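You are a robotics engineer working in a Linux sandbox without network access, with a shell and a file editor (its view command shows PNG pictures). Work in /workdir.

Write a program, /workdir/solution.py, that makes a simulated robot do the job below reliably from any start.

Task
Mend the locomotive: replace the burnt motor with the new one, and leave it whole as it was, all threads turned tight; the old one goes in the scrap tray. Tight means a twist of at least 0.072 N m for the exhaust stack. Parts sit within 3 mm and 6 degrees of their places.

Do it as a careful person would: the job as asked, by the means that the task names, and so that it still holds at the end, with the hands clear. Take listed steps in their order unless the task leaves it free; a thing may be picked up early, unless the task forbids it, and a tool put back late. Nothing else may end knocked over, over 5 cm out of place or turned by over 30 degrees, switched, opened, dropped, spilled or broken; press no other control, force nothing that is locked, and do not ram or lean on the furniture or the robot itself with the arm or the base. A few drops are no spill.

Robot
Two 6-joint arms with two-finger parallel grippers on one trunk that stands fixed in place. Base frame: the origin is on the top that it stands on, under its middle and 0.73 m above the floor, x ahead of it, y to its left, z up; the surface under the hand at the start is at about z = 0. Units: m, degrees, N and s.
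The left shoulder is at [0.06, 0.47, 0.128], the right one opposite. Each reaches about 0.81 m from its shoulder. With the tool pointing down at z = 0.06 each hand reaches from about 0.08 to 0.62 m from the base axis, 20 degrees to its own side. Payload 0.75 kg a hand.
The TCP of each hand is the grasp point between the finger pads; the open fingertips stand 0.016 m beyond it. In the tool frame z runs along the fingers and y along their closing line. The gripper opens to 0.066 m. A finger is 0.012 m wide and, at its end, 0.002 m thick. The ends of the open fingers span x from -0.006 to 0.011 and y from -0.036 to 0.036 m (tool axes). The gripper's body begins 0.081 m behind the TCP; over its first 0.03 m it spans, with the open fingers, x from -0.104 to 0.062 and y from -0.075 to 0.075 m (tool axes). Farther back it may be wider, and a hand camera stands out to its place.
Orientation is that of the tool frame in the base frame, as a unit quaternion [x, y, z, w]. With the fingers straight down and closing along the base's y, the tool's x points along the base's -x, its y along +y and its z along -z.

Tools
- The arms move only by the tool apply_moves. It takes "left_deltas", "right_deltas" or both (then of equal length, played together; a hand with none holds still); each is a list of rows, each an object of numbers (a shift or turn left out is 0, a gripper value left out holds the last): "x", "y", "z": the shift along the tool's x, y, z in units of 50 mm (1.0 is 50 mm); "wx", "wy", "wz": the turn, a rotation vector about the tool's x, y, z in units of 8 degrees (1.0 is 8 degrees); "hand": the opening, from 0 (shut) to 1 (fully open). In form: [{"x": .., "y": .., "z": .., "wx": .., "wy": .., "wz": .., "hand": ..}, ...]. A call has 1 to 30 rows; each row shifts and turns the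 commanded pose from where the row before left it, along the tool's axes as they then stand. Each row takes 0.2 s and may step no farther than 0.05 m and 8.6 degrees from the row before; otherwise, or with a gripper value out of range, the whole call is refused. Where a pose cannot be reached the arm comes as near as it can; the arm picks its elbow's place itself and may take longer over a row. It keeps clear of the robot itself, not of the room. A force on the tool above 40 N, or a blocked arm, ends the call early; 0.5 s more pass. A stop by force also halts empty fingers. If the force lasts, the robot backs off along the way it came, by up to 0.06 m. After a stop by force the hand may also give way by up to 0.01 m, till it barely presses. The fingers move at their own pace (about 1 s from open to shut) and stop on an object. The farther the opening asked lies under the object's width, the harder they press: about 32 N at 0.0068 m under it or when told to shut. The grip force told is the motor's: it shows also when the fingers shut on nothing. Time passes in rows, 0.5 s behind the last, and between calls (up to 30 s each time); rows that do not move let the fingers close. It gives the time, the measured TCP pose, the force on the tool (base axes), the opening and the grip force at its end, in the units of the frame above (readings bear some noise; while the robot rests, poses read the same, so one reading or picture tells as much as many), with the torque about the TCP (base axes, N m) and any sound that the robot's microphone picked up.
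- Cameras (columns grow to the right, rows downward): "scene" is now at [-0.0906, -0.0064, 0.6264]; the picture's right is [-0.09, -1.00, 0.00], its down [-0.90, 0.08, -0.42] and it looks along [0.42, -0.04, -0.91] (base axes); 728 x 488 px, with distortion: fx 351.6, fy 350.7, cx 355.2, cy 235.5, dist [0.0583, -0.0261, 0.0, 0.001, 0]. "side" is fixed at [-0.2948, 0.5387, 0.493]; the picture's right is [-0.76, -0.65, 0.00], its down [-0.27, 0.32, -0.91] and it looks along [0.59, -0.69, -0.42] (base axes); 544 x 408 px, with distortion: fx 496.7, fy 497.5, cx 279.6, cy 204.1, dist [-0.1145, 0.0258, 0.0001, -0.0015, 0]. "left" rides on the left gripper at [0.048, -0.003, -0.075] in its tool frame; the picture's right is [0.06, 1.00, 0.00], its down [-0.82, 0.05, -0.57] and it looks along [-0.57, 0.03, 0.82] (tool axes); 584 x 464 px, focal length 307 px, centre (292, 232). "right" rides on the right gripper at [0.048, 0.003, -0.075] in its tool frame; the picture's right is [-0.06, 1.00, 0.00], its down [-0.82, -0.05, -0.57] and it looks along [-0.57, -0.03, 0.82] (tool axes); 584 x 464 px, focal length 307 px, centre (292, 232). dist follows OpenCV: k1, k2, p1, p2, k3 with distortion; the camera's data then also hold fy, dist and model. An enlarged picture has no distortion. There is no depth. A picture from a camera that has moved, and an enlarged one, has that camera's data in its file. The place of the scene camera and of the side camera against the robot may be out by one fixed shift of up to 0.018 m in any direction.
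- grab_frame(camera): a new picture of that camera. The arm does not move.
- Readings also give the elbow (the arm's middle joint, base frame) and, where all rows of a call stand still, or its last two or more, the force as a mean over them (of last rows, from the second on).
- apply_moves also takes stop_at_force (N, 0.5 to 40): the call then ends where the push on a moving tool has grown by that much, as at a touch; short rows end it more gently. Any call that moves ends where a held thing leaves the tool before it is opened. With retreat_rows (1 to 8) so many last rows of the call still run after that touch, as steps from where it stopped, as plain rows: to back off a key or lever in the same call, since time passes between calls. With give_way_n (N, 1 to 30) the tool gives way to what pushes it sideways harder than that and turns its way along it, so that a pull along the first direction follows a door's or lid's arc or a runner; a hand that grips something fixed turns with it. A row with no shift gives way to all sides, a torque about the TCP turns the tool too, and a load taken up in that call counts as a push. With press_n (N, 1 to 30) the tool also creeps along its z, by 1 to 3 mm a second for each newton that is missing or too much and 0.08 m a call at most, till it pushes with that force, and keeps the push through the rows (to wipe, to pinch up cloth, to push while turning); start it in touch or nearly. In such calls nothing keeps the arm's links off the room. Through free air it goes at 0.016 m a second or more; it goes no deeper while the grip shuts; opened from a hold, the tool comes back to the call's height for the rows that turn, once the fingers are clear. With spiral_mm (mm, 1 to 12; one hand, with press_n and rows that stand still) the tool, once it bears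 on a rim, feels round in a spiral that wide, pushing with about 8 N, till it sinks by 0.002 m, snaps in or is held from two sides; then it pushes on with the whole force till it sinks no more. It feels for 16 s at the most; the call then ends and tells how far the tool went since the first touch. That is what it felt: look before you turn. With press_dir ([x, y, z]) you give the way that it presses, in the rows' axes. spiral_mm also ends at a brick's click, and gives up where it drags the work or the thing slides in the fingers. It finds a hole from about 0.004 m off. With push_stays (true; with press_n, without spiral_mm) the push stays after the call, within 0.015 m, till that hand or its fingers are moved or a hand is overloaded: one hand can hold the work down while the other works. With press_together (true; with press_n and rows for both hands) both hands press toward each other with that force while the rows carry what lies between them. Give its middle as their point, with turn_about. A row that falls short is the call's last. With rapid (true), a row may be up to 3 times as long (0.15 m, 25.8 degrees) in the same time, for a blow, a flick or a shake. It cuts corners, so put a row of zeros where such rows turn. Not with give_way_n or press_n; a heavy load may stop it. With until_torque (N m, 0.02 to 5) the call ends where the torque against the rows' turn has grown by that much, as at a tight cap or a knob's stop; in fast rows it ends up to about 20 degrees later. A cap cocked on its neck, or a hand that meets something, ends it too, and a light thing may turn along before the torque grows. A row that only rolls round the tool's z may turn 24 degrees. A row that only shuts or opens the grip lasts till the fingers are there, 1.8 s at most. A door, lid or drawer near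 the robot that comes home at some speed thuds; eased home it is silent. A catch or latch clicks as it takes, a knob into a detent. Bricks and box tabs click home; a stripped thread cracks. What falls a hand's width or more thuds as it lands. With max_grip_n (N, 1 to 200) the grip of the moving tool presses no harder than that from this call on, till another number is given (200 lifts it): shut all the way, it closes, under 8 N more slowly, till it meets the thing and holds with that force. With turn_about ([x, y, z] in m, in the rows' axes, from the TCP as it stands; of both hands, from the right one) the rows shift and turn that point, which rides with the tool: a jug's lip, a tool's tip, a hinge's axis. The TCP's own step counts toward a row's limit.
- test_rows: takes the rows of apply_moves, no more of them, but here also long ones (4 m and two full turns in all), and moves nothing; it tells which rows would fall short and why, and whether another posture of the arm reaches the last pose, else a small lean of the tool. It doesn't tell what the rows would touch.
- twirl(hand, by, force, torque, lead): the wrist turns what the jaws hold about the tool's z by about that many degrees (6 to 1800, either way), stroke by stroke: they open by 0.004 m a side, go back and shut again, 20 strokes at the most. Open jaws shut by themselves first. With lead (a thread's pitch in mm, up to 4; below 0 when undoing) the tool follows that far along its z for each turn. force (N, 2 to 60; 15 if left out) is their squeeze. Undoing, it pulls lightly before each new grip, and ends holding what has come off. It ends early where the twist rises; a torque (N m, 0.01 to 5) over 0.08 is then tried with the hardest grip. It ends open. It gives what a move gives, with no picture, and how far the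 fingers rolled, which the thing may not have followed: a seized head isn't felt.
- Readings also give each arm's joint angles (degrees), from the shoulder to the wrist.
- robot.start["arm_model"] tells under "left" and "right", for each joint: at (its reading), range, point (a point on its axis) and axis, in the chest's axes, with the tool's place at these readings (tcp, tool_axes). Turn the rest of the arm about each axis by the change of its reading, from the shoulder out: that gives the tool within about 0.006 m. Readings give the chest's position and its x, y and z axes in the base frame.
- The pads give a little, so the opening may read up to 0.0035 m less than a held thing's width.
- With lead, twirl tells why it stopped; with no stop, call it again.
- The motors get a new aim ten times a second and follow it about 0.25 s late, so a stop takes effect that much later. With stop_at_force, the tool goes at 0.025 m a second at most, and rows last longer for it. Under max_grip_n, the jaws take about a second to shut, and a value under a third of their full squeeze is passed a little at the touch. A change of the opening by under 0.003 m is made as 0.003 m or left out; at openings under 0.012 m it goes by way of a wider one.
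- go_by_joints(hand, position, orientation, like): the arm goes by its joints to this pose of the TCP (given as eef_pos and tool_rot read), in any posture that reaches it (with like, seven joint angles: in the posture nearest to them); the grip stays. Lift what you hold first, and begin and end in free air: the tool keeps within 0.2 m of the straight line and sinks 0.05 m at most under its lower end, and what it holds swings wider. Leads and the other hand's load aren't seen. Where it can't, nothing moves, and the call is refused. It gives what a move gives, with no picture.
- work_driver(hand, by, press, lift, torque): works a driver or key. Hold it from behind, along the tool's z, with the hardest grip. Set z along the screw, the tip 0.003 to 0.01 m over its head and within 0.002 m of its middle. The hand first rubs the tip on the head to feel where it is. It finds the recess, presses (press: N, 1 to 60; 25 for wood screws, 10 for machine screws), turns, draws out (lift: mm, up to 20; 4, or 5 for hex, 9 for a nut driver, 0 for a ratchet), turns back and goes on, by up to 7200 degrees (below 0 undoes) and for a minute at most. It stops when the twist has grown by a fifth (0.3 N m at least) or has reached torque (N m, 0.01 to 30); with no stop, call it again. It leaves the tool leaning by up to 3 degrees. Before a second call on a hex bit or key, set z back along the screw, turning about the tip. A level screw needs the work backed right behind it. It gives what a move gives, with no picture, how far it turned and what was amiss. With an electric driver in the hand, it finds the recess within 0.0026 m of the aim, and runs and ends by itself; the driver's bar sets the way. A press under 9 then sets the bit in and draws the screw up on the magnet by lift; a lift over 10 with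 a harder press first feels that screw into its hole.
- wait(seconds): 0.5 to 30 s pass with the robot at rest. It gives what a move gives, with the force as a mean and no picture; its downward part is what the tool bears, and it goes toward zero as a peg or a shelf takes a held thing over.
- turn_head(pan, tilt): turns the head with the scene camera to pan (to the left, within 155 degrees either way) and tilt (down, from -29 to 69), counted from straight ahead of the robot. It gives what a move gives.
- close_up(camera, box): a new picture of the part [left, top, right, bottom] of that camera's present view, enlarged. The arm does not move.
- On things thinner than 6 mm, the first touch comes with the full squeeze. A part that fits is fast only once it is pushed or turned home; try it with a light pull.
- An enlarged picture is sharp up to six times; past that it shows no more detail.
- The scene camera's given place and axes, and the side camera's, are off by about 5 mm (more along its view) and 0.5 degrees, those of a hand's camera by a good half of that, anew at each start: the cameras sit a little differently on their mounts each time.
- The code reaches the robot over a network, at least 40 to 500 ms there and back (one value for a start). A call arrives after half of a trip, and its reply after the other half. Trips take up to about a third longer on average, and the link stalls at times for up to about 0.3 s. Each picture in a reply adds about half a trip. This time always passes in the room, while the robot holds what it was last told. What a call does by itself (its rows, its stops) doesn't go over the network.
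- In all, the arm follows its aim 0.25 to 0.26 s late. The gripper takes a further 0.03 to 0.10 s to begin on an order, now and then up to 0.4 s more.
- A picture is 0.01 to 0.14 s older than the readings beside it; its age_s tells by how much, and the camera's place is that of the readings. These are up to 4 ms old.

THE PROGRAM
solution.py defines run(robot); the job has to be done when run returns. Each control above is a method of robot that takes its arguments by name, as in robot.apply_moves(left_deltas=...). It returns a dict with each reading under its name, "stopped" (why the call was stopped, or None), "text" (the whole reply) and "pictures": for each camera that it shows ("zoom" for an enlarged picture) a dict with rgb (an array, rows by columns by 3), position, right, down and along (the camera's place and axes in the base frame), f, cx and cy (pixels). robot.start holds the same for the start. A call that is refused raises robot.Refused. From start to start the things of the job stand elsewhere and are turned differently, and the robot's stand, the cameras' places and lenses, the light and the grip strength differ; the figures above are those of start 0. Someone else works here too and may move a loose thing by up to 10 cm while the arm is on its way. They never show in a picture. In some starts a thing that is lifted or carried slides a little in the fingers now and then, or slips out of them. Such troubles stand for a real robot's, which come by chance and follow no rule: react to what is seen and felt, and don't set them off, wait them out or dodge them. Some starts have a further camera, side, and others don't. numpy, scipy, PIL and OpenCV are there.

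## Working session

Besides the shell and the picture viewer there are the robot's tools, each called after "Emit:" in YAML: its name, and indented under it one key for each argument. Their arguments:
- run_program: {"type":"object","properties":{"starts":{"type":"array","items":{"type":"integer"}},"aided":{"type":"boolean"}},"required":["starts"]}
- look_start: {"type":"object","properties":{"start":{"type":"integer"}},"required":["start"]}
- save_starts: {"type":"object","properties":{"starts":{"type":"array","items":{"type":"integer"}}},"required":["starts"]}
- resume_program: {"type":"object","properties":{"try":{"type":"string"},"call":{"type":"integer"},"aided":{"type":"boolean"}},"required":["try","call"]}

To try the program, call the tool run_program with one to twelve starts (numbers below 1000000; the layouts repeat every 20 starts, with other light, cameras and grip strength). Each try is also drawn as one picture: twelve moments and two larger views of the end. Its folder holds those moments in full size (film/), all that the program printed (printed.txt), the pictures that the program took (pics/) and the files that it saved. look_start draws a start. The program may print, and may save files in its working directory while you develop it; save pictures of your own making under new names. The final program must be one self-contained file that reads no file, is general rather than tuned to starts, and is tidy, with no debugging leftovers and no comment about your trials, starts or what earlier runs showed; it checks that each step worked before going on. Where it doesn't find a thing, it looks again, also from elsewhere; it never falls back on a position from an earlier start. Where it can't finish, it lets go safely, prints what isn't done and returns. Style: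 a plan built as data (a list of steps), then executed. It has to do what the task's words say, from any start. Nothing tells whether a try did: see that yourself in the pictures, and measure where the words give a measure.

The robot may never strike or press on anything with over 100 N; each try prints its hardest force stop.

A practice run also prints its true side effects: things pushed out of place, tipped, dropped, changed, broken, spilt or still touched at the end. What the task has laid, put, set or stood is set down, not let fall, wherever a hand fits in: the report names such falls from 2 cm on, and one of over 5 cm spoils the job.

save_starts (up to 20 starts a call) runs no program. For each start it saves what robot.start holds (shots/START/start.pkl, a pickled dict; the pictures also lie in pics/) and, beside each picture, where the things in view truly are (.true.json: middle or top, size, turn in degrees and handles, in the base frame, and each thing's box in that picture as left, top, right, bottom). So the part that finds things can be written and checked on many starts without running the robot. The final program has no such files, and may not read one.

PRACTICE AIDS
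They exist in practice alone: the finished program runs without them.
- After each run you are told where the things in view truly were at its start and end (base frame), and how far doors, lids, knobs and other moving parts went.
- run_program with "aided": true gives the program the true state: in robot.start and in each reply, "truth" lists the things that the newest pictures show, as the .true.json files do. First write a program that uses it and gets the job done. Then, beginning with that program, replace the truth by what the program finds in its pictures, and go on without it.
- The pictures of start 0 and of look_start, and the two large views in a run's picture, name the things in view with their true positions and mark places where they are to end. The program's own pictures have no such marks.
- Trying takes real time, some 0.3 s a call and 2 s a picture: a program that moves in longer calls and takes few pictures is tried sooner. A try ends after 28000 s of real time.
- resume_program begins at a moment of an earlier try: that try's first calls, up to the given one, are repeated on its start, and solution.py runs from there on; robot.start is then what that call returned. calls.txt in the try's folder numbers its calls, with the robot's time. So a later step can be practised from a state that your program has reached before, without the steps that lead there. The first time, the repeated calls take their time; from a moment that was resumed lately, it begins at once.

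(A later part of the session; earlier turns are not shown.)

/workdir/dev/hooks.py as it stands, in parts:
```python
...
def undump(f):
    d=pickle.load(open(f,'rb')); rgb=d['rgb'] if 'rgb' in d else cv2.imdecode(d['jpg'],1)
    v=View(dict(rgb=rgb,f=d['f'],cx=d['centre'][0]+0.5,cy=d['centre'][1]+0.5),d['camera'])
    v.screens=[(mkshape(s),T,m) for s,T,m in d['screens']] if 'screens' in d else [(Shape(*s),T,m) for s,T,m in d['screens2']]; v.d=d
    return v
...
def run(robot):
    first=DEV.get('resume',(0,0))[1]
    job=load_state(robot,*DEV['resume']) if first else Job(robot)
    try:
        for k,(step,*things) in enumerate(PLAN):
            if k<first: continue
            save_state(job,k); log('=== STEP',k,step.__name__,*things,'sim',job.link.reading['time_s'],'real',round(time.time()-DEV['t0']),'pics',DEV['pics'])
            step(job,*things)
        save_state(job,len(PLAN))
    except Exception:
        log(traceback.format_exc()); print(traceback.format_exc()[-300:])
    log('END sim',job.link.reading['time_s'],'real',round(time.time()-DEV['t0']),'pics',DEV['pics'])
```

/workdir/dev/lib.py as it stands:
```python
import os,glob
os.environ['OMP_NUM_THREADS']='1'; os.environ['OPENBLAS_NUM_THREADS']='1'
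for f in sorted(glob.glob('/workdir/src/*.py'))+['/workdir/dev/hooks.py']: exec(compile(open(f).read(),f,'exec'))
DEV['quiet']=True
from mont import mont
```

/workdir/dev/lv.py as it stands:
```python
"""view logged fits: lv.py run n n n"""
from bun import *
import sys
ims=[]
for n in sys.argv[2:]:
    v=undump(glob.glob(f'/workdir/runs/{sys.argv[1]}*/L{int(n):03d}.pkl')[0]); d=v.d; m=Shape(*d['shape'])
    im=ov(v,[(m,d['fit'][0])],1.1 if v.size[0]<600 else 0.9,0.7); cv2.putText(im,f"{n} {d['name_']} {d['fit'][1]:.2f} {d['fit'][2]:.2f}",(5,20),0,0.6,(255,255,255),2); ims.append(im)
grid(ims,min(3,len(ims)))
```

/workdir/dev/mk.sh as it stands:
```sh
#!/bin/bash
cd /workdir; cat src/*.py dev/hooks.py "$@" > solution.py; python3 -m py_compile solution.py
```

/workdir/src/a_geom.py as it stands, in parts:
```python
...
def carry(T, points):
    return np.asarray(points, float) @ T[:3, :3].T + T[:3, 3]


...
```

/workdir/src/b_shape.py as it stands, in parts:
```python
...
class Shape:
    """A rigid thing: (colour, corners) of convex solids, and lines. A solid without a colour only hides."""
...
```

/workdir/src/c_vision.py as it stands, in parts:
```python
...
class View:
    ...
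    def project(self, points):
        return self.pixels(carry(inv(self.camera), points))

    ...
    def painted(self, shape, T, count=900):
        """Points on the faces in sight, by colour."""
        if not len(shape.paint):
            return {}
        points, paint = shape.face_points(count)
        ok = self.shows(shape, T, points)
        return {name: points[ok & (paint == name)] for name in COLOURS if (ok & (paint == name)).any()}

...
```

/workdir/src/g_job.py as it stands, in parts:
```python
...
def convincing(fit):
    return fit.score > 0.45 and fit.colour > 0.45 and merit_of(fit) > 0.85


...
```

```bash
cd /workdir/dev; python3 lv.py 019 4 11 13; python3 - <<'E'
from bun import *
v=undump('../runs/019_start12/L013.pkl'); m=Shape(*v.d['shape'])
for n,P in v.painted(m,v.d['fit'][0]).items():
    uv=v.project(carry(v.d['fit'][0],P)).round().astype(int); c=v.image[uv[:,1],uv[:,0]]; print(n,len(P),np.percentile(c,[10,50,90],axis=0))
E
```

```text
blue 42 [[ 18.65  34.98  66.64]
 [ 42.07  56.6   88.92]
 [ 67.42  69.77 129.13]]
pale 271 [[ 19.92  31.18  44.31]
 [ 87.57  71.72  61.84]
 [184.88 170.04 160.91]]
```

View /workdir/pics/v.png

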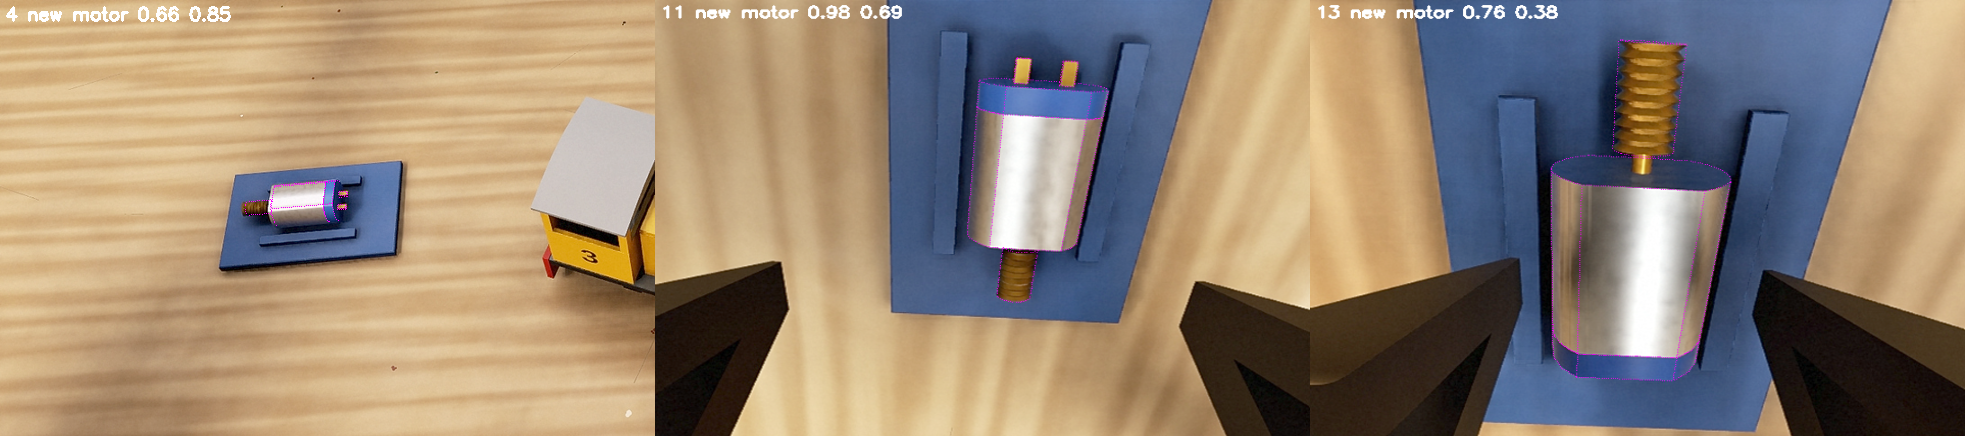

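```bash
cd /workdir; sed -i 's/return fit.score > 0.45 and fit.colour > 0.45 and merit_of(fit) > 0.85/return fit.score > 0.4 and fit.colour > 0.2 and merit_of(fit) > 0.75/' src/g_job.py; sed -i "s/print(traceback.format_exc()\[-300:\])/print(traceback.format_exc()[-90:])/" dev/hooks.py; dev/mk.sh; wc -l src/*
```

```text
   91 src/a_geom.py
  110 src/b_shape.py
  226 src/c_vision.py
  105 src/d_things.py
  303 src/e_arm.py
   54 src/f_bench.py
  386 src/g_job.py
 1275 total
```

Emit:
run_program:
  starts: [12]
  aided: true

```text
start 12: the program ran to its end; ended at 679 s after 400 calls; force stops 0; side effects: none; picture: runs/020_start12/film.png
truly, at the start (base frame, m): diesel locomotive middle [0.234, -0.039, 0.056], turned -114.0 degrees; new motor middle [0.306, 0.227, 0.017], turned -90.0 degrees; engine bonnet middle [0.223, -0.063, 0.065], turned -114.0 degrees; exhaust stack middle [0.206, -0.101, 0.11], turned -114.0 degrees; scrap tray top [0.294, -0.304, 0.004], turned -112.0 degrees; scrap tray middle [0.294, -0.304, 0.013], turned -112.0 degrees; motor rest middle [0.306, 0.22, 0.005], turned -90.0 degrees; locomotive leaflet middle [0.624, -0.107, 0.133], turned -88.0 degrees
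truly, at the end (base frame, m): diesel locomotive middle [0.234, -0.039, 0.056], turned -115.0 degrees; new motor middle [0.228, -0.053, 0.049], turned -115.0 degrees; engine bonnet middle [0.222, -0.063, 0.065], turned -115.0 degrees; exhaust stack middle [0.147, -0.201, 0.018], turned 163.0 degrees; burnt motor middle [0.296, -0.296, 0.015], turned -112.0 degrees; scrap tray top [0.294, -0.304, 0.004], turned -112.0 degrees; scrap tray middle [0.294, -0.304, 0.013], turned -112.0 degrees; motor rest middle [0.306, 0.22, 0.005], turned -90.0 degrees; locomotive leaflet middle [0.624, -0.107, 0.133], turned -88.0 degrees
```

```bash
cd /workdir; tail -n +23 runs/020_start12/log.txt | cut -c1-170 | grep -v "^  "
```

```text
[23]    L013 l motor s=0.75 c=0.37 v=0.84 d=[-2.6  0.4 -0.3  0.2 -0.1 -0. ] T[306 227  17]y-90t0
[34]    settle 10 [ 1.4  0.2 -0.2 -0.4  0.8  0.2]
[35]    shut 0.027 19.3
[35]   lift left new motor
[38]    L014 l motor s=0.79 c=0.27 v=0.77 d=[ 0.4 -0.   0.  -0.1 -0.2  0.2] T[305 229  43]y-90t1
[38]   spot [125.  85.   0.   0.   0. -90.]
[42]    lower True 28.2/3 27.5/6 27.1/10
[42]   release left
[45] === STEP 2 unscrew exhaust stack sim 88.5 real 112 pics 13
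[47]    L015 l fingers s=0.99 c=1.00 v=1.00 d=[ 1.2  0.7 -0.3 -0.1 -0.1 -0. ] 
[47]   find right locomotive
[49]    L016 l locomot s=0.97 c=0.88 v=0.27 d=[ -3.3 -11.    1.3  -0.6   1.9  -3.1] T[234 -39  56]y-114t0
[51]    L017 l locomot s=0.96 c=0.82 v=0.27 d=[ 0.7 -1.2 -0.1 -0.8  1.7  0. ] T[234 -39  56]y-114t0
[51]    calib 0.18 [ 228.8  -41.8    0.     0.     0.  -117.4] [-0.  -0.   0.2 -0.5  1.5 -0.  -0.   0.1 -0.  -0. ] [ 46.6   2.8 -75.1 -35.   -0.1  93.4]
[53]    L018 l locomot s=0.95 c=0.91 v=0.31 d=[ 1.2 -2.8 -0.9 -0.4  0.3  0. ] T[234 -39  56]y-114t0
[53]    calib 0.38 [ 227.1  -44.5    0.     0.     0.  -115.5] [-0.  -0.2  0.5 -0.6  1.9 -1.9 -0.3  0.4  0.1  0. ] [ 46.9   2.7 -74.7 -35.4  -0.   93.4]
[55]    L019 l locomot s=0.94 c=0.75 v=0.40 d=[ 0.5  1.4 -0.9 -0.1 -0.1 -0.1] T[234 -39  56]y-114t0
[55]    calib 0.41 [ 227.7  -42.1    0.     0.     0.  -114.4] [ 0.  -0.   0.1 -0.5  2.  -2.9  0.1  0.  -0.  -0. ] [ 46.8   2.9 -74.7 -35.5  -0.2  93.4]
[57]    L020 l locomot s=0.93 c=0.89 v=0.31 d=[-0.6 -0.7 -0.  -0.4  0.1 -0. ] T[234 -39  56]y-114t0
[57]    calib 0.45 [ 228.6  -41.4    0.     0.     0.  -114.4] [-0.   0.1 -0.1 -0.7  2.  -3.   0.1  0.   0.1  0.4] [ 46.4   2.8 -74.8 -35.3  -0.1  93.4]
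[57]   find right locomotive
[59]    L021 l locomot s=0.96 c=0.87 v=0.29 d=[-0.  -0.2  0.1  0.   0.1  0. ] T[234 -39  56]y-114t0
[59]   reach_for right exhaust stack
[62]    L022 l locomot s=0.93 c=0.72 v=0.36 d=[ 0.1  0.3 -0.   0.1  0.  -0.1] T[234 -39  56]y-114t0
[67]    settle 4 [ 0.1 -0.   0.6  0.3  0.1 -0. ]
[69]    L023 l locomot s=0.92 c=0.94 v=0.12 d=[-1.6 -1.4 -0.1 -0.1  0.1  0.3] T[234 -39  56]y-114t0
[74]    settle 5 [-0.2  0.2  0.1 -0.5 -0.2  0. ]
[75]    shut 0.0187 33.1
[79]    L024 l locomot s=0.83 c=0.96 v=0.12 d=[-0.1 -0.4  0.5 -0.2  0.3  0.2] T[234 -39  56]y-114t0
[80]    settle 1 [ 0.4  0.1  0.1 -0.6 -0.4 -0.2]
[81]    shut 0.0184 33.1
[85]    L025 l locomot s=0.71 c=0.93 v=0.12 d=[ 0.1 -0.4 -0.1 -0.4  0.3 -0.2] T[233 -39  56]y-115t0
[88]    settle 3 [ 0.3 -0.1 -0.3 -0.2  0.2 -0. ]
[89]    shut 0.0184 33.3
[93]    L026 l locomot s=0.69 c=0.92 v=0.12 d=[ 0.1  0.7 -0.5  0.   0.2 -0.4] T[234 -39  56]y-115t0
[94]    settle 1 [-0.2  0.   0.1 -0.1  0.6  0. ]
[95]    shut 0.0184 33.1
[99]    L027 l locomot s=0.66 c=0.94 v=0.12 d=[-0.   0.7 -0.1  0.   0.1 -0.2] T[234 -39  56]y-115t0
[99]    settle 0 [-0.5  0.  -0.2 -0.2  0.7  0. ]
[100]    shut 0.0184 32.9
[104]    L028 l locomot s=0.57 c=0.92 v=0.12 d=[ 1.4 -1.2  0.4 -0.2 -0.2  0.4] T[234 -39  56]y-115t0
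[105]    settle 1 [ 0.5 -0.1 -0.1  0.   0.1 -0.1]
[106]    shut 0.0184 32.8
[110]    L029 l locomot s=0.53 c=0.94 v=0.12 d=[ 0.6 -0.5  0.7 -0.5 -0.2  0.4] T[234 -39  56]y-115t0
[111]    settle 1 [ 0.3  0.1 -0.5 -0.5  0.1  0.3]
[112]    shut 0.0184 33.3
[113]   lift right exhaust stack
[116]    L030 l stack s=0.81 c=0.89 v=0.75 d=[ 0.9  0.1 -2.4  0.1  0.3 -0. ] T[ 206 -101  143]y174t0
[116]   spot [ 140. -200.    0.    0.    0.   30.]
[125]    lower True 31.7/2 29.7/2 28.4/4 26.6/4 25.6/4 23.8/5 23.6/12 23.4/12
[125]   release right
[128] === STEP 3 lay_aside engine bonnet sim 245.4 real 329 pics 29
[128]   find right locomotive
[130]    L031 l locomot s=0.94 c=0.89 v=0.26 d=[-1.   2.2 -1.2 -0.1  0.2 -1.1] T[234 -39  56]y-115t0
[130]   reach_for right engine bonnet
[133]    L032 l locomot s=0.91 c=0.82 v=0.21 d=[ 0.1 -0.3 -0.1 -0.1  0.1  0. ] T[234 -39  56]y-115t0
[144]    settle 10 [ 1.  -0.3  0.7  0.2  0.1 -0.2]
[145]    shut 0.0554 19.2
[145]   lift right engine bonnet
[148]    L033 l bonnet s=0.91 c=0.97 v=0.73 d=[-0.4  0.1  0.1 -0.  -0.3 -0.1] T[223 -62  92]y-115t0
[148]   spot [ 320. -125.    0.    0.    0. -120.]
[156]    lower True 51.5/-2 50.3/0 49.2/4 47.3/2 43.9/-0 43.7/3 42.9/5
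[156]   release right
[159] === STEP 4 lay_aside battery pack sim 296.7 real 384 pics 32
[159]   find right locomotive
[161]    L034 l locomot s=0.82 c=0.82 v=0.43 d=[ 0.3  0.6  0.3  0.1  0.1 -0. ] T[234 -39  56]y-115t0
[161]   reach_for right battery pack
[164]    L035 l locomot s=0.81 c=0.76 v=0.37 d=[-0.  -0.2 -0.1  0.   0.1 -0. ] T[234 -39  56]y-115t0
[165]    settle 0 [-0.6  0.1 -0.1  0.  -0.2 -0.2]
[166]    shut 0.0311 19.1
[166]   lift right battery pack
[169]    L036 l pack s=0.88 c=0.83 v=0.93 d=[-0.5  0.  -0.8 -0.3  1.1  0. ] T[225 -60  98]y-115t0
[169]   spot [  65. -140.    0.    0.    0. -120.]
[178]    lower True 29.9/3 27.2/2 25.3/1 23.8/4 23.2/6 22.0/7 22.0/12 21.8/13
[178]   release right
[181] === STEP 5 lay_aside motor clip sim 331.1 real 417 pics 35
[181]   find right locomotive
[183]    L037 l locomot s=0.79 c=0.89 v=0.45 d=[ 0.3 -0.   0.1  0.1  0.   0.1] T[234 -39  56]y-115t0
[183]   reach_for right motor clip
[186]    L038 l locomot s=0.79 c=0.69 v=0.39 d=[-0.3 -0.4 -0.1 -0.  -0.   0. ] T[234 -39  56]y-115t0
[189]    settle 2 [-0.1  0.2 -0.5 -0.1  0.   0.1]
[190]    shut 0.0444 18.8
[190]   lift right motor clip
[191] TEXT apply_moves ['heard: pop']
[193]    L039 l clip s=0.77 c=0.89 v=0.74 d=[ 0.   0.1  0.3  0.1  0.2 -0. ] T[223 -61  80]y-115t1
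[193]   spot [ 170. -290.    0.    0.    0. -120.]
[202]    lower True 42.4/4 40.0/2 38.5/4 36.0/-0 34.4/3 32.7/6 32.7/10 31.7/17
[202]   release right
[205] === STEP 6 scrap burnt motor sim 369.6 real 456 pics 38
[205]   find right locomotive
[207]    L040 l locomot s=0.83 c=0.78 v=0.62 d=[-0.   0.5  0.1  0.   0.1 -0. ] T[234 -39  56]y-115t0
[207]   reach_for right burnt motor
[210]    L041 l locomot s=0.71 c=0.55 v=0.48 d=[ 0.1 -0.2  0.1  0.   0.  -0.1] T[234 -39  56]y-115t0
[211]    settle 0 [-0.1  0.2  0.2 -0.1  0.1  0.1]
[212]    shut 0.027 18.5
[212]   lift right burnt motor
[215]    L042 l motor s=0.72 c=1.00 v=0.81 d=[0.1 0.  0.1 0.  0.1 0. ] T[227 -53  69]y-115t1
[215]   find right scrap tray
[217]    L043 l tray s=0.65 c=0.97 v=0.35 d=[ -0.9 -13.3  -9.5   0.2   5.4   0. ] T[ 294 -304   13]y-112t0
[222]    lower True 30.7/1 29.7/4 29.5/9 29.3/13
[222]   release right
[225]   find right burnt motor
[227]    L044 l motor s=0.85 c=1.00 v=0.88 d=[-0.2 -0.2 -0.3 -0.4  0.1 -0.1] T[ 296 -296   15]y-112t0
[227] === STEP 7 fit new motor sim 405.6 real 494 pics 43
[227]   find right new motor
[229]    L045 l motor s=0.93 c=0.41 v=0.90 d=[ 6.5 -8.1 -0.8  0.3  0.1  0.2] T[121  93  11]y-90t0
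[229]   reach_for right new motor
[232]    L046 l motor s=0.86 c=0.40 v=0.86 d=[-0.3  0.1 -0.3  0.3  0.  -0.1] T[121  93  11]y-90t0
[240]    settle 7 [ 0.  -0.5  0.5 -0.2  0.1 -0.1]
[241]    shut 0.027 18.9
[241]   lift right new motor
[244]    L047 l motor s=0.90 c=0.32 v=0.80 d=[ 0.1  0.1 -0.5  0.1  0.1 -0. ] T[122  92  40]y-90t0
[244]   offer right new motor
[244]   find right locomotive
[246]    L048 l locomot s=0.82 c=0.97 v=0.23 d=[-0.5  0.1 -0.1  0.   0.1  0. ] T[234 -39  56]y-115t0
[248]    L049 l motor s=0.87 c=0.48 v=0.82 d=[ 0.1  0.   0.3  0.2  0.  -0. ] T[229 -52  82]y-115t1
[248]    L050 l locomot s=0.73 c=0.72 v=0.24 d=[ 0.5 -0.4 -0.2 -0.1  0.   0. ] T[234 -39  56]y-115t0
[250]    L051 l motor s=0.87 c=0.54 v=0.82 d=[ 0.1  0.   0.1  0.1 -0.   0. ] T[227 -51  62]y-115t1
[250]    L052 l locomot s=0.66 c=0.54 v=0.24 d=[-0.5  0.   0.2 -0.1  0.1  0.1] T[234 -39  56]y-115t0
[260]    settle 10 [-0.4 -1.2 -0.5  0.1 -0.   0.1]
[269]    lower True 72.8/-0 72.4/2 70.2/-1 69.4/3 66.1/-0 66.0/3 63.7/1 63.5/5 63.3/8
[269] RISE new motor 0.40883163477563667
[269]   release right
[272]   confirm right new motor
[272]   find right locomotive
[274]    L053 l locomot s=0.69 c=0.76 v=0.61 d=[ 0.2  0.3 -0.2 -0.   0.1  0. ] T[234 -39  56]y-115t0
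[275]    L054 l motor s=0.86 c=0.64 v=0.78 d=[ 0.8  1.3  0.9 -0.1  0.   0. ] T[228 -53  49]y-115t0
[275] === STEP 8 fit motor clip sim 479.8 real 581 pics 51
[275]   find right motor clip
[277]    L055 l clip s=0.62 c=0.93 v=0.77 d=[-1.8  2.3 -7.7  2.8 -0.1 -0.1] T[ 174 -291   15]y-120t0
[277]   reach_for right motor clip
[280]    L056 l clip s=0.47 c=0.85 v=0.76 d=[-2.9 -0.9  2.9  0.   0.3  0. ] T[ 174 -291   15]y-120t0
[285]    settle 4 [ 0.1 -0.1  0.3 -0.5 -0.   0.5]
[286]    shut 0.044 19.1
[286]   lift right motor clip
[289]    L057 l clip s=0.73 c=0.66 v=0.76 d=[ 3.6  0.1  5.2  0.4 -0.2 -0. ] T[ 174 -290   45]y-121t0
[289]   offer right motor clip
[289]   find right locomotive
[291]    L058 l locomot s=0.89 c=1.00 v=0.11 d=[ 0.1 -0.1  0.5 -0.1  0.  -0.1] T[234 -39  56]y-115t0
[293]    L059 l clip s=0.75 c=0.84 v=0.76 d=[ 0.1  0.   0.1  0.1 -0.  -0. ] T[224 -59  82]y-115t1
[293]    L060 l locomot s=0.83 c=0.69 v=0.18 d=[-0.  -0.1 -0.5  0.1  0.   0. ] T[234 -39  56]y-115t0
[295]    L061 l clip s=0.79 c=0.87 v=0.76 d=[-0.   0.  -0.   0.1  0.  -0. ] T[224 -60  66]y-115t0
[295]    L062 l locomot s=0.85 c=0.65 v=0.18 d=[ 0.2 -0.1 -0.  -0.  -0.2 -0.1] T[234 -39  56]y-115t0
[305]    settle 10 [ 1.2 -0.6  0.3 -0.1  0.4  0.1]
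[308]    lower True 75.5/2 75.4/-0 75.3/2
[308] RISE motor clip 10.86960144127885
[309] pressed t 540.1 [222.9 -53.9  63.2   0.7  -0.8  65.2] F [0.0, -0.9, 17.9] Tq [-0.48, 0.13, 0.02] w 0.044 19.0 q6 5.7
[309]   release right
[312]   confirm right motor clip
[312]   find right locomotive
[314]    L063 l locomot s=0.69 c=0.87 v=0.47 d=[ 0.2  0.4  0.2  0.1 -0.   0. ] T[234 -39  56]y-115t0
[315]    L064 l clip s=0.59 c=0.97 v=0.81 d=[ 0.5 -0.5  1.6 -0.4 -0.2 -0. ] T[224 -59  54]y-115t0
[315] === STEP 9 fit battery pack sim 547.0 real 655 pics 59
[315]   find right battery pack
[317]    L065 l pack s=0.87 c=0.82 v=1.00 d=[-0.3 -0.7 -0.2 -1.4  1.   0.2] T[  72 -142    8]y-120t0
[317]   reach_for right battery pack
[320]    L066 l pack s=0.62 c=0.80 v=1.00 d=[ 0.3  0.3  0.3 -0.1  0.2  0.1] T[  72 -142    8]y-120t0
[329]    settle 8 [ 0.1  0.  -0.  -0.1  0.1  0.1]
[330]    shut 0.0311 17.6
[330]   lift right battery pack
[333]    L067 l pack s=0.89 c=0.77 v=0.93 d=[-0.3  0.1  0.1 -0.2  0.7 -0. ] T[  71 -142   38]y-121t0
[333]   offer right battery pack
[333]   find right locomotive
[335]    L068 l locomot s=0.83 c=0.92 v=0.16 d=[-0.  -0.2  0.5  0.  -0.1  0. ] T[234 -39  56]y-115t0
[337]    L069 l pack s=0.89 c=0.87 v=0.93 d=[-0.  -0.   0.1 -0.2  0.2  0. ] T[224 -59 103]y-115t1
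[337]    L070 l locomot s=0.82 c=0.71 v=0.17 d=[-0.  -0.1 -0.6 -0.1 -0.1  0. ] T[234 -39  56]y-115t0
[339]    L071 l pack s=0.91 c=0.81 v=0.93 d=[ 0.1 -0.1 -0.  -0.3 -0.1 -0. ] T[224 -58  81]y-115t1
[339]    L072 l locomot s=0.80 c=0.70 v=0.17 d=[-0.2 -0.2  0.  -0.1 -0.1  0. ] T[234 -39  56]y-115t0
[347]    settle 8 [-0.1  0.  -0.4  0.1 -0.3  0.2]
[352]    lower True 93.9/1 92.8/1 89.7/-2 89.0/2 88.8/3
[352] RISE battery pack 2.8969544104302214
[352]   release right
[355]   confirm right battery pack
[355]   find right locomotive
[357]    L073 l locomot s=0.71 c=0.83 v=0.44 d=[-0.2  0.4  0.1  0.   0.2  0. ] T[234 -39  56]y-115t0
[358]    L074 l pack s=0.86 c=0.84 v=0.93 d=[-0.4  0.   1.2 -0.9  0.3  0.1] T[225 -58  73]y-115t0
[358] === STEP 10 fit engine bonnet sim 615.0 real 729 pics 67
[358]   find right engine bonnet
[360]    L075 l bonnet s=0.92 c=0.97 v=0.82 d=[-0.4  0.2 -0.1 -0.  -0.3  0.1] T[ 324 -123   27]y-120t0
[360]   reach_for right engine bonnet
[363]    L076 l bonnet s=0.87 c=0.99 v=0.72 d=[-0.3  0.3 -0.1 -0.  -0.1  0. ] T[ 324 -123   27]y-120t0
[368]    settle 4 [ 0.1 -0.2  0.   0.2 -0.1  0.4]
[369]    shut 0.0554 19.0
[369]   lift right engine bonnet
[372]    L077 l bonnet s=0.88 c=0.99 v=0.72 d=[ 0.3 -0.1  0.2 -0.2  0.   0.4] T[ 323 -125   54]y-120t0
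[372]   offer right engine bonnet
[372]   find right locomotive
[374]    L078 l locomot s=0.73 c=0.78 v=0.11 d=[ 0.1 -0.   0.4 -0.1 -0.1 -0.3] T[234 -39  56]y-115t0
[375]    settle 0 [ 1.  -0.1  0.5  0.1  0.  -0.2]
[377]    L079 l bonnet s=0.90 c=0.97 v=0.73 d=[-0.3  0.1 -0.1  0.  -0.1  0. ] T[222 -65 114]y-115t0
[377]    L080 l locomot s=1.00 c=1.00 v=0.01 d=[ 0.4 -0.2 -0.3 -0.  -0.1  0. ] T[234 -39  56]y-115t0
[378]    settle 1 [ 0.   0.   0.3 -0.1 -0.2 -0.1]
[380]    L081 l bonnet s=0.89 c=0.98 v=0.73 d=[-0.2 -0.   0.1 -0.   0.2  0. ] T[222 -62  80]y-115t1
[380]    L082 l locomot s=0.99 c=0.98 v=0.04 d=[-0.1  0.  -0.2  0.   0.1  0.2] T[234 -39  56]y-115t0
[383]    settle 3 [-0.4  0.3 -0.2  0.   0.2  0.1]
[394]    lower True 94.5/-0 94.2/1 91.2/-0 90.0/1 89.4/3 86.4/0 86.2/2 83.8/2 82.4/5 82.3/5 81.6/8
[394] RISE engine bonnet -0.4491530515494113
[394]   release right
[397]   confirm right engine bonnet
[397]   find right locomotive
[399]    L083 l locomot s=0.93 c=0.89 v=0.28 d=[ 0.1  0.1 -0.2  0.3  0.1 -0.1] T[234 -39  56]y-115t0
[400]    L084 l bonnet s=0.97 c=0.94 v=0.75 d=[ 0.3 -0.3 -0.  -0.1  0.1  0.1] T[222 -63  65]y-115t0
[400] END sim 677.9 real 801 pics 75
```

```bash
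cd /workdir; ls; ls src dev runs; wc -l src/*.py; cat dev/mk.sh; cat dev/hooks.py
```

```text
__pycache__
dev
ls_starts.py
pics
runs
shots
solution.py
src
start0
dev:
D.pkl
base0.py
bun.py
e1.py
e2.py
e3.py
ext.pkl
geo.py
hooks.py
inner.pkl
kin0.py
lib.py
lv.py
mk.sh
mont.py
plot.py
survey.pkl
t1.py
t10.py
t11.py
t12.py
t13.py
t14.py
t15.py
t16.py
t17.py
t18.py
t19.py
t2.py
t20.py
t21.py
t22.py
t3.py
t4.py
t5.py
t6.py
t7.py
t8.py
t9.py
vis0.py
x1.py
x2.py
x3.py
x4.py
x5.py
x6.py
x7.py
x8.py
x9.py
xlib.py

runs:
002_start2
003_start12
004_start12
005_start1
005_start12
005_start18
005_start7
006_start12
006_start18
006_start7
007_start12
008_start12
009_start12
010_start12
011_start12
012_start12
013_start12
014_start12
015_start12
015_start7
016_start12
017_start12
018_start7
019_start12
020_start12

src:
a_geom.py
b_shape.py
c_vision.py
d_things.py
e_arm.py
f_bench.py
g_job.py
   91 src/a_geom.py
  110 src/b_shape.py
  226 src/c_vision.py
  105 src/d_things.py
  303 src/e_arm.py
   54 src/f_bench.py
  386 src/g_job.py
 1275 total
#!/bin/bash
cd /workdir; cat src/*.py dev/hooks.py "$@" > solution.py; python3 -m py_compile solution.py


# ---- development hooks
import pickle, os, time, traceback, copy
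np.set_printoptions(precision=2, suppress=True, linewidth=170)
DEV = dict(calls=0, n=0, pics=0, t0=time.time())
def pr(T): return np.round(np.r_[T[:3,3]*1000,Rotation.from_matrix(T[:3,:3]).as_euler('xyz',degrees=True)],1)
def log(*a):
    if DEV.get('stdout'): print(*a)
    else:
        with open('log.txt','a') as f: print(f"[{DEV['calls']}]",*a,file=f)
_call=Link.call
def _call2(self,name,**k):
    DEV['calls']+=1
    r=_call(self,name,**k)
    if name in('grab_frame','close_up'): DEV['pics']+=1
    if r.get('truth'): DEV['truth']=r['truth']
    if r.get('stopped'): log('STOPPED',name,r['stopped'])
    extra=[l for l in r['text'].split('\n') if not l.startswith(('left_','right_','time_s','chest','head pan','left joints','right joints','taken')) and 'times; it has' not in l and l.strip()]
    if extra: log('TEXT',name,extra)
    return r
Link.call=_call2
def truth(name):
    for t in DEV.get('truth',[]):
        if t['name'].endswith(name) and 'centre' in t: return t
def tstr(name):
    t=truth(name)
    return '' if t is None else f"T{np.round(np.array(t['centre'])*1000).astype(int)}y{t['yaw']:.0f}t{t['tilt']}"
def overlay(v,items,z=1.5):
    im=cv2.resize(v.rgb[:,:,::-1],None,fx=z,fy=z,interpolation=cv2.INTER_CUBIC)
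    for k,(m,T) in enumerate(items):
        P,_,_=v.outline(m,T,2.0); uv=(v.project(carry(T,P))+0.5)*z-0.5
        col=[(255,0,255),(255,255,0),(0,255,0),(0,0,255)][k%4]
        for a in np.round(uv).astype(int): im[a[1],a[0]]=col
    return im
def dump(v,name,**k):
    pickle.dump(dict(jpg=cv2.imencode('.jpg',v.rgb,[1,98,cv2.IMWRITE_JPEG_SAMPLING_FACTOR,cv2.IMWRITE_JPEG_SAMPLING_FACTOR_444])[1],f=v.f,centre=v.centre,camera=v.camera,screens2=[((s.solids,s.lines),T,m) for s,T,m in v.screens],**k),open(name+'.pkl','wb'))
def mkshape(d):
    s=Shape.__new__(Shape); s.__dict__.update(d); return s
def undump(f):
    d=pickle.load(open(f,'rb')); rgb=d['rgb'] if 'rgb' in d else cv2.imdecode(d['jpg'],1)
    v=View(dict(rgb=rgb,f=d['f'],cx=d['centre'][0]+0.5,cy=d['centre'][1]+0.5),d['camera'])
    v.screens=[(mkshape(s),T,m) for s,T,m in d['screens']] if 'screens' in d else [(Shape(*s),T,m) for s,T,m in d['screens2']]; v.d=d
    return v
def sname(shape):
    return next((k for k,s in SHAPES.items() if s is shape),LOCO if shape.solids else 'fingers')
def logged(kind):
    f0=getattr(View,kind)
    def f(self,shape,guess,unsure,*a,**k):
        q=DEV.get('quiet'); DEV['quiet']=True; t=time.process_time()
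        try: r=f0(self,shape,guess,unsure,*a,**k)
        finally: DEV['quiet']=q
        if not q:
            DEV['n']+=1; name=f"L{DEV['n']:03d}"; d=pr(inv(guess)@r.pose) if kind=='locate' else pr(r.pose); nm=sname(shape)
            log(f"   {name} {kind[0]} {nm.split()[-1][:7]} s={r.score:.2f} c={r.colour:.2f} v={r.seen:.2f} {'' if convincing(r) else 'BAD '}d={d} {tstr(nm)}")
            dump(self,name,shape=(shape.solids,shape.lines),guess=guess,unsure=unsure,fit=tuple(r),name_=nm,truth=DEV.get('truth'))
        return r
    setattr(View,kind,f)
logged('locate'); logged('sweep')
def show(a,tag=''):
    log(tag,'t',a.link.reading['time_s'],pr(a.tool@pose(turn=np.diag([-1.,1,-1]))),'F',a['ft_force'],'Tq',a['torque'],'w',a.width,a['grip_force'],'q6',a['joint angles'][6])
def around(cls,name,after=None,before=None):
    f0=getattr(cls,name)
    def f(self,*a,**k):
        n=DEV['calls']
        if before: before(self,*a,**k)
        r=f0(self,*a,**k)
        if after: after(self,r,DEV['calls']-n,*a,**k)
        return r
    setattr(cls,name,f)
around(Arm,'settle',lambda s,r,n,T,*a:log('   settle',n,pr(inv(T)@s.tool)))
around(Arm,'shut',lambda s,r,n,*a:log('   shut',s.width,s['grip_force']))
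around(Arm,'calibrate',lambda s,r,n,*a:log('   calib',round(r[1],2),pr(r[0]),np.degrees(s.bias).round(1),pr(s.mount)))
_aim=Arm.aim_at
def _aim2(self,*a,**k):
    r=_aim(self,*a,**k)
    if 'trace' in DEV: DEV['trace'].append((round(self.tool[2,3]*1000,1),self['ft_force'][2]))
    return r
Arm.aim_at=_aim2
around(Arm,'lower',lambda s,r,n,*a:log('   lower',r,' '.join(f'{z}/{f:.0f}' for z,f in DEV.pop('trace'))),lambda s,*a:DEV.update(trace=[]))
for _n in ('find','search','reach_for','lift','offer','confirm','release'):
    around(Job,_n,None,lambda s,*a,_n=_n,**k:log(' ',_n,s.arm.side,*[x for x in a if isinstance(x,str)]))
around(Job,'free_spot',lambda s,r,n,*a:log('  spot',pr(r)))
def save_state(job,k):
    arms=[{n:v for n,v in vars(a).items() if n!='link'} for a in job.arms]
    rest={n:v for n,v in vars(job).items() if n not in('link','arms','arm','bench')}
    pickle.dump(dict(calls=DEV['calls'],arms=arms,arm=job.arms.index(job.arm),bench=vars(job.bench),rest=rest,start={k:v for k,v in job.link.robot.start.items()} if k==0 else None),open(f'S{k}.pkl','wb'))
def load_state(robot,folder,k,origin=None):
    st=pickle.load(open(f'/workdir/runs/{origin or folder}/S0.pkl','rb'))['start']; d=pickle.load(open(f'/workdir/runs/{folder}/S{k}.pkl','rb'))
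    class R:
        start=st; Refused=robot.Refused
        def __getattr__(s,n): return getattr(robot,n)
    job=Job(R()); job.link.reading=robot.start; save_state(job,0)
    for a,v in zip(job.arms,d['arms']): vars(a).update(v)
    job.arm=job.arms[d['arm']]; vars(job.bench).update(d['bench']); vars(job).update(d['rest']); DEV['calls']=d['calls']
    job.arm.call('wait',seconds=0.5)
    return job
def run(robot):
    first=DEV.get('resume',(0,0))[1]
    job=load_state(robot,*DEV['resume']) if first else Job(robot)
    try:
        for k,(step,*things) in enumerate(PLAN):
            if k<first: continue
            save_state(job,k); log('=== STEP',k,step.__name__,*things,'sim',job.link.reading['time_s'],'real',round(time.time()-DEV['t0']),'pics',DEV['pics'])
            step(job,*things)
        save_state(job,len(PLAN))
    except Exception:
        log(traceback.format_exc()); print(traceback.format_exc()[-90:])
    log('END sim',job.link.reading['time_s'],'real',round(time.time()-DEV['t0']),'pics',DEV['pics'])
```

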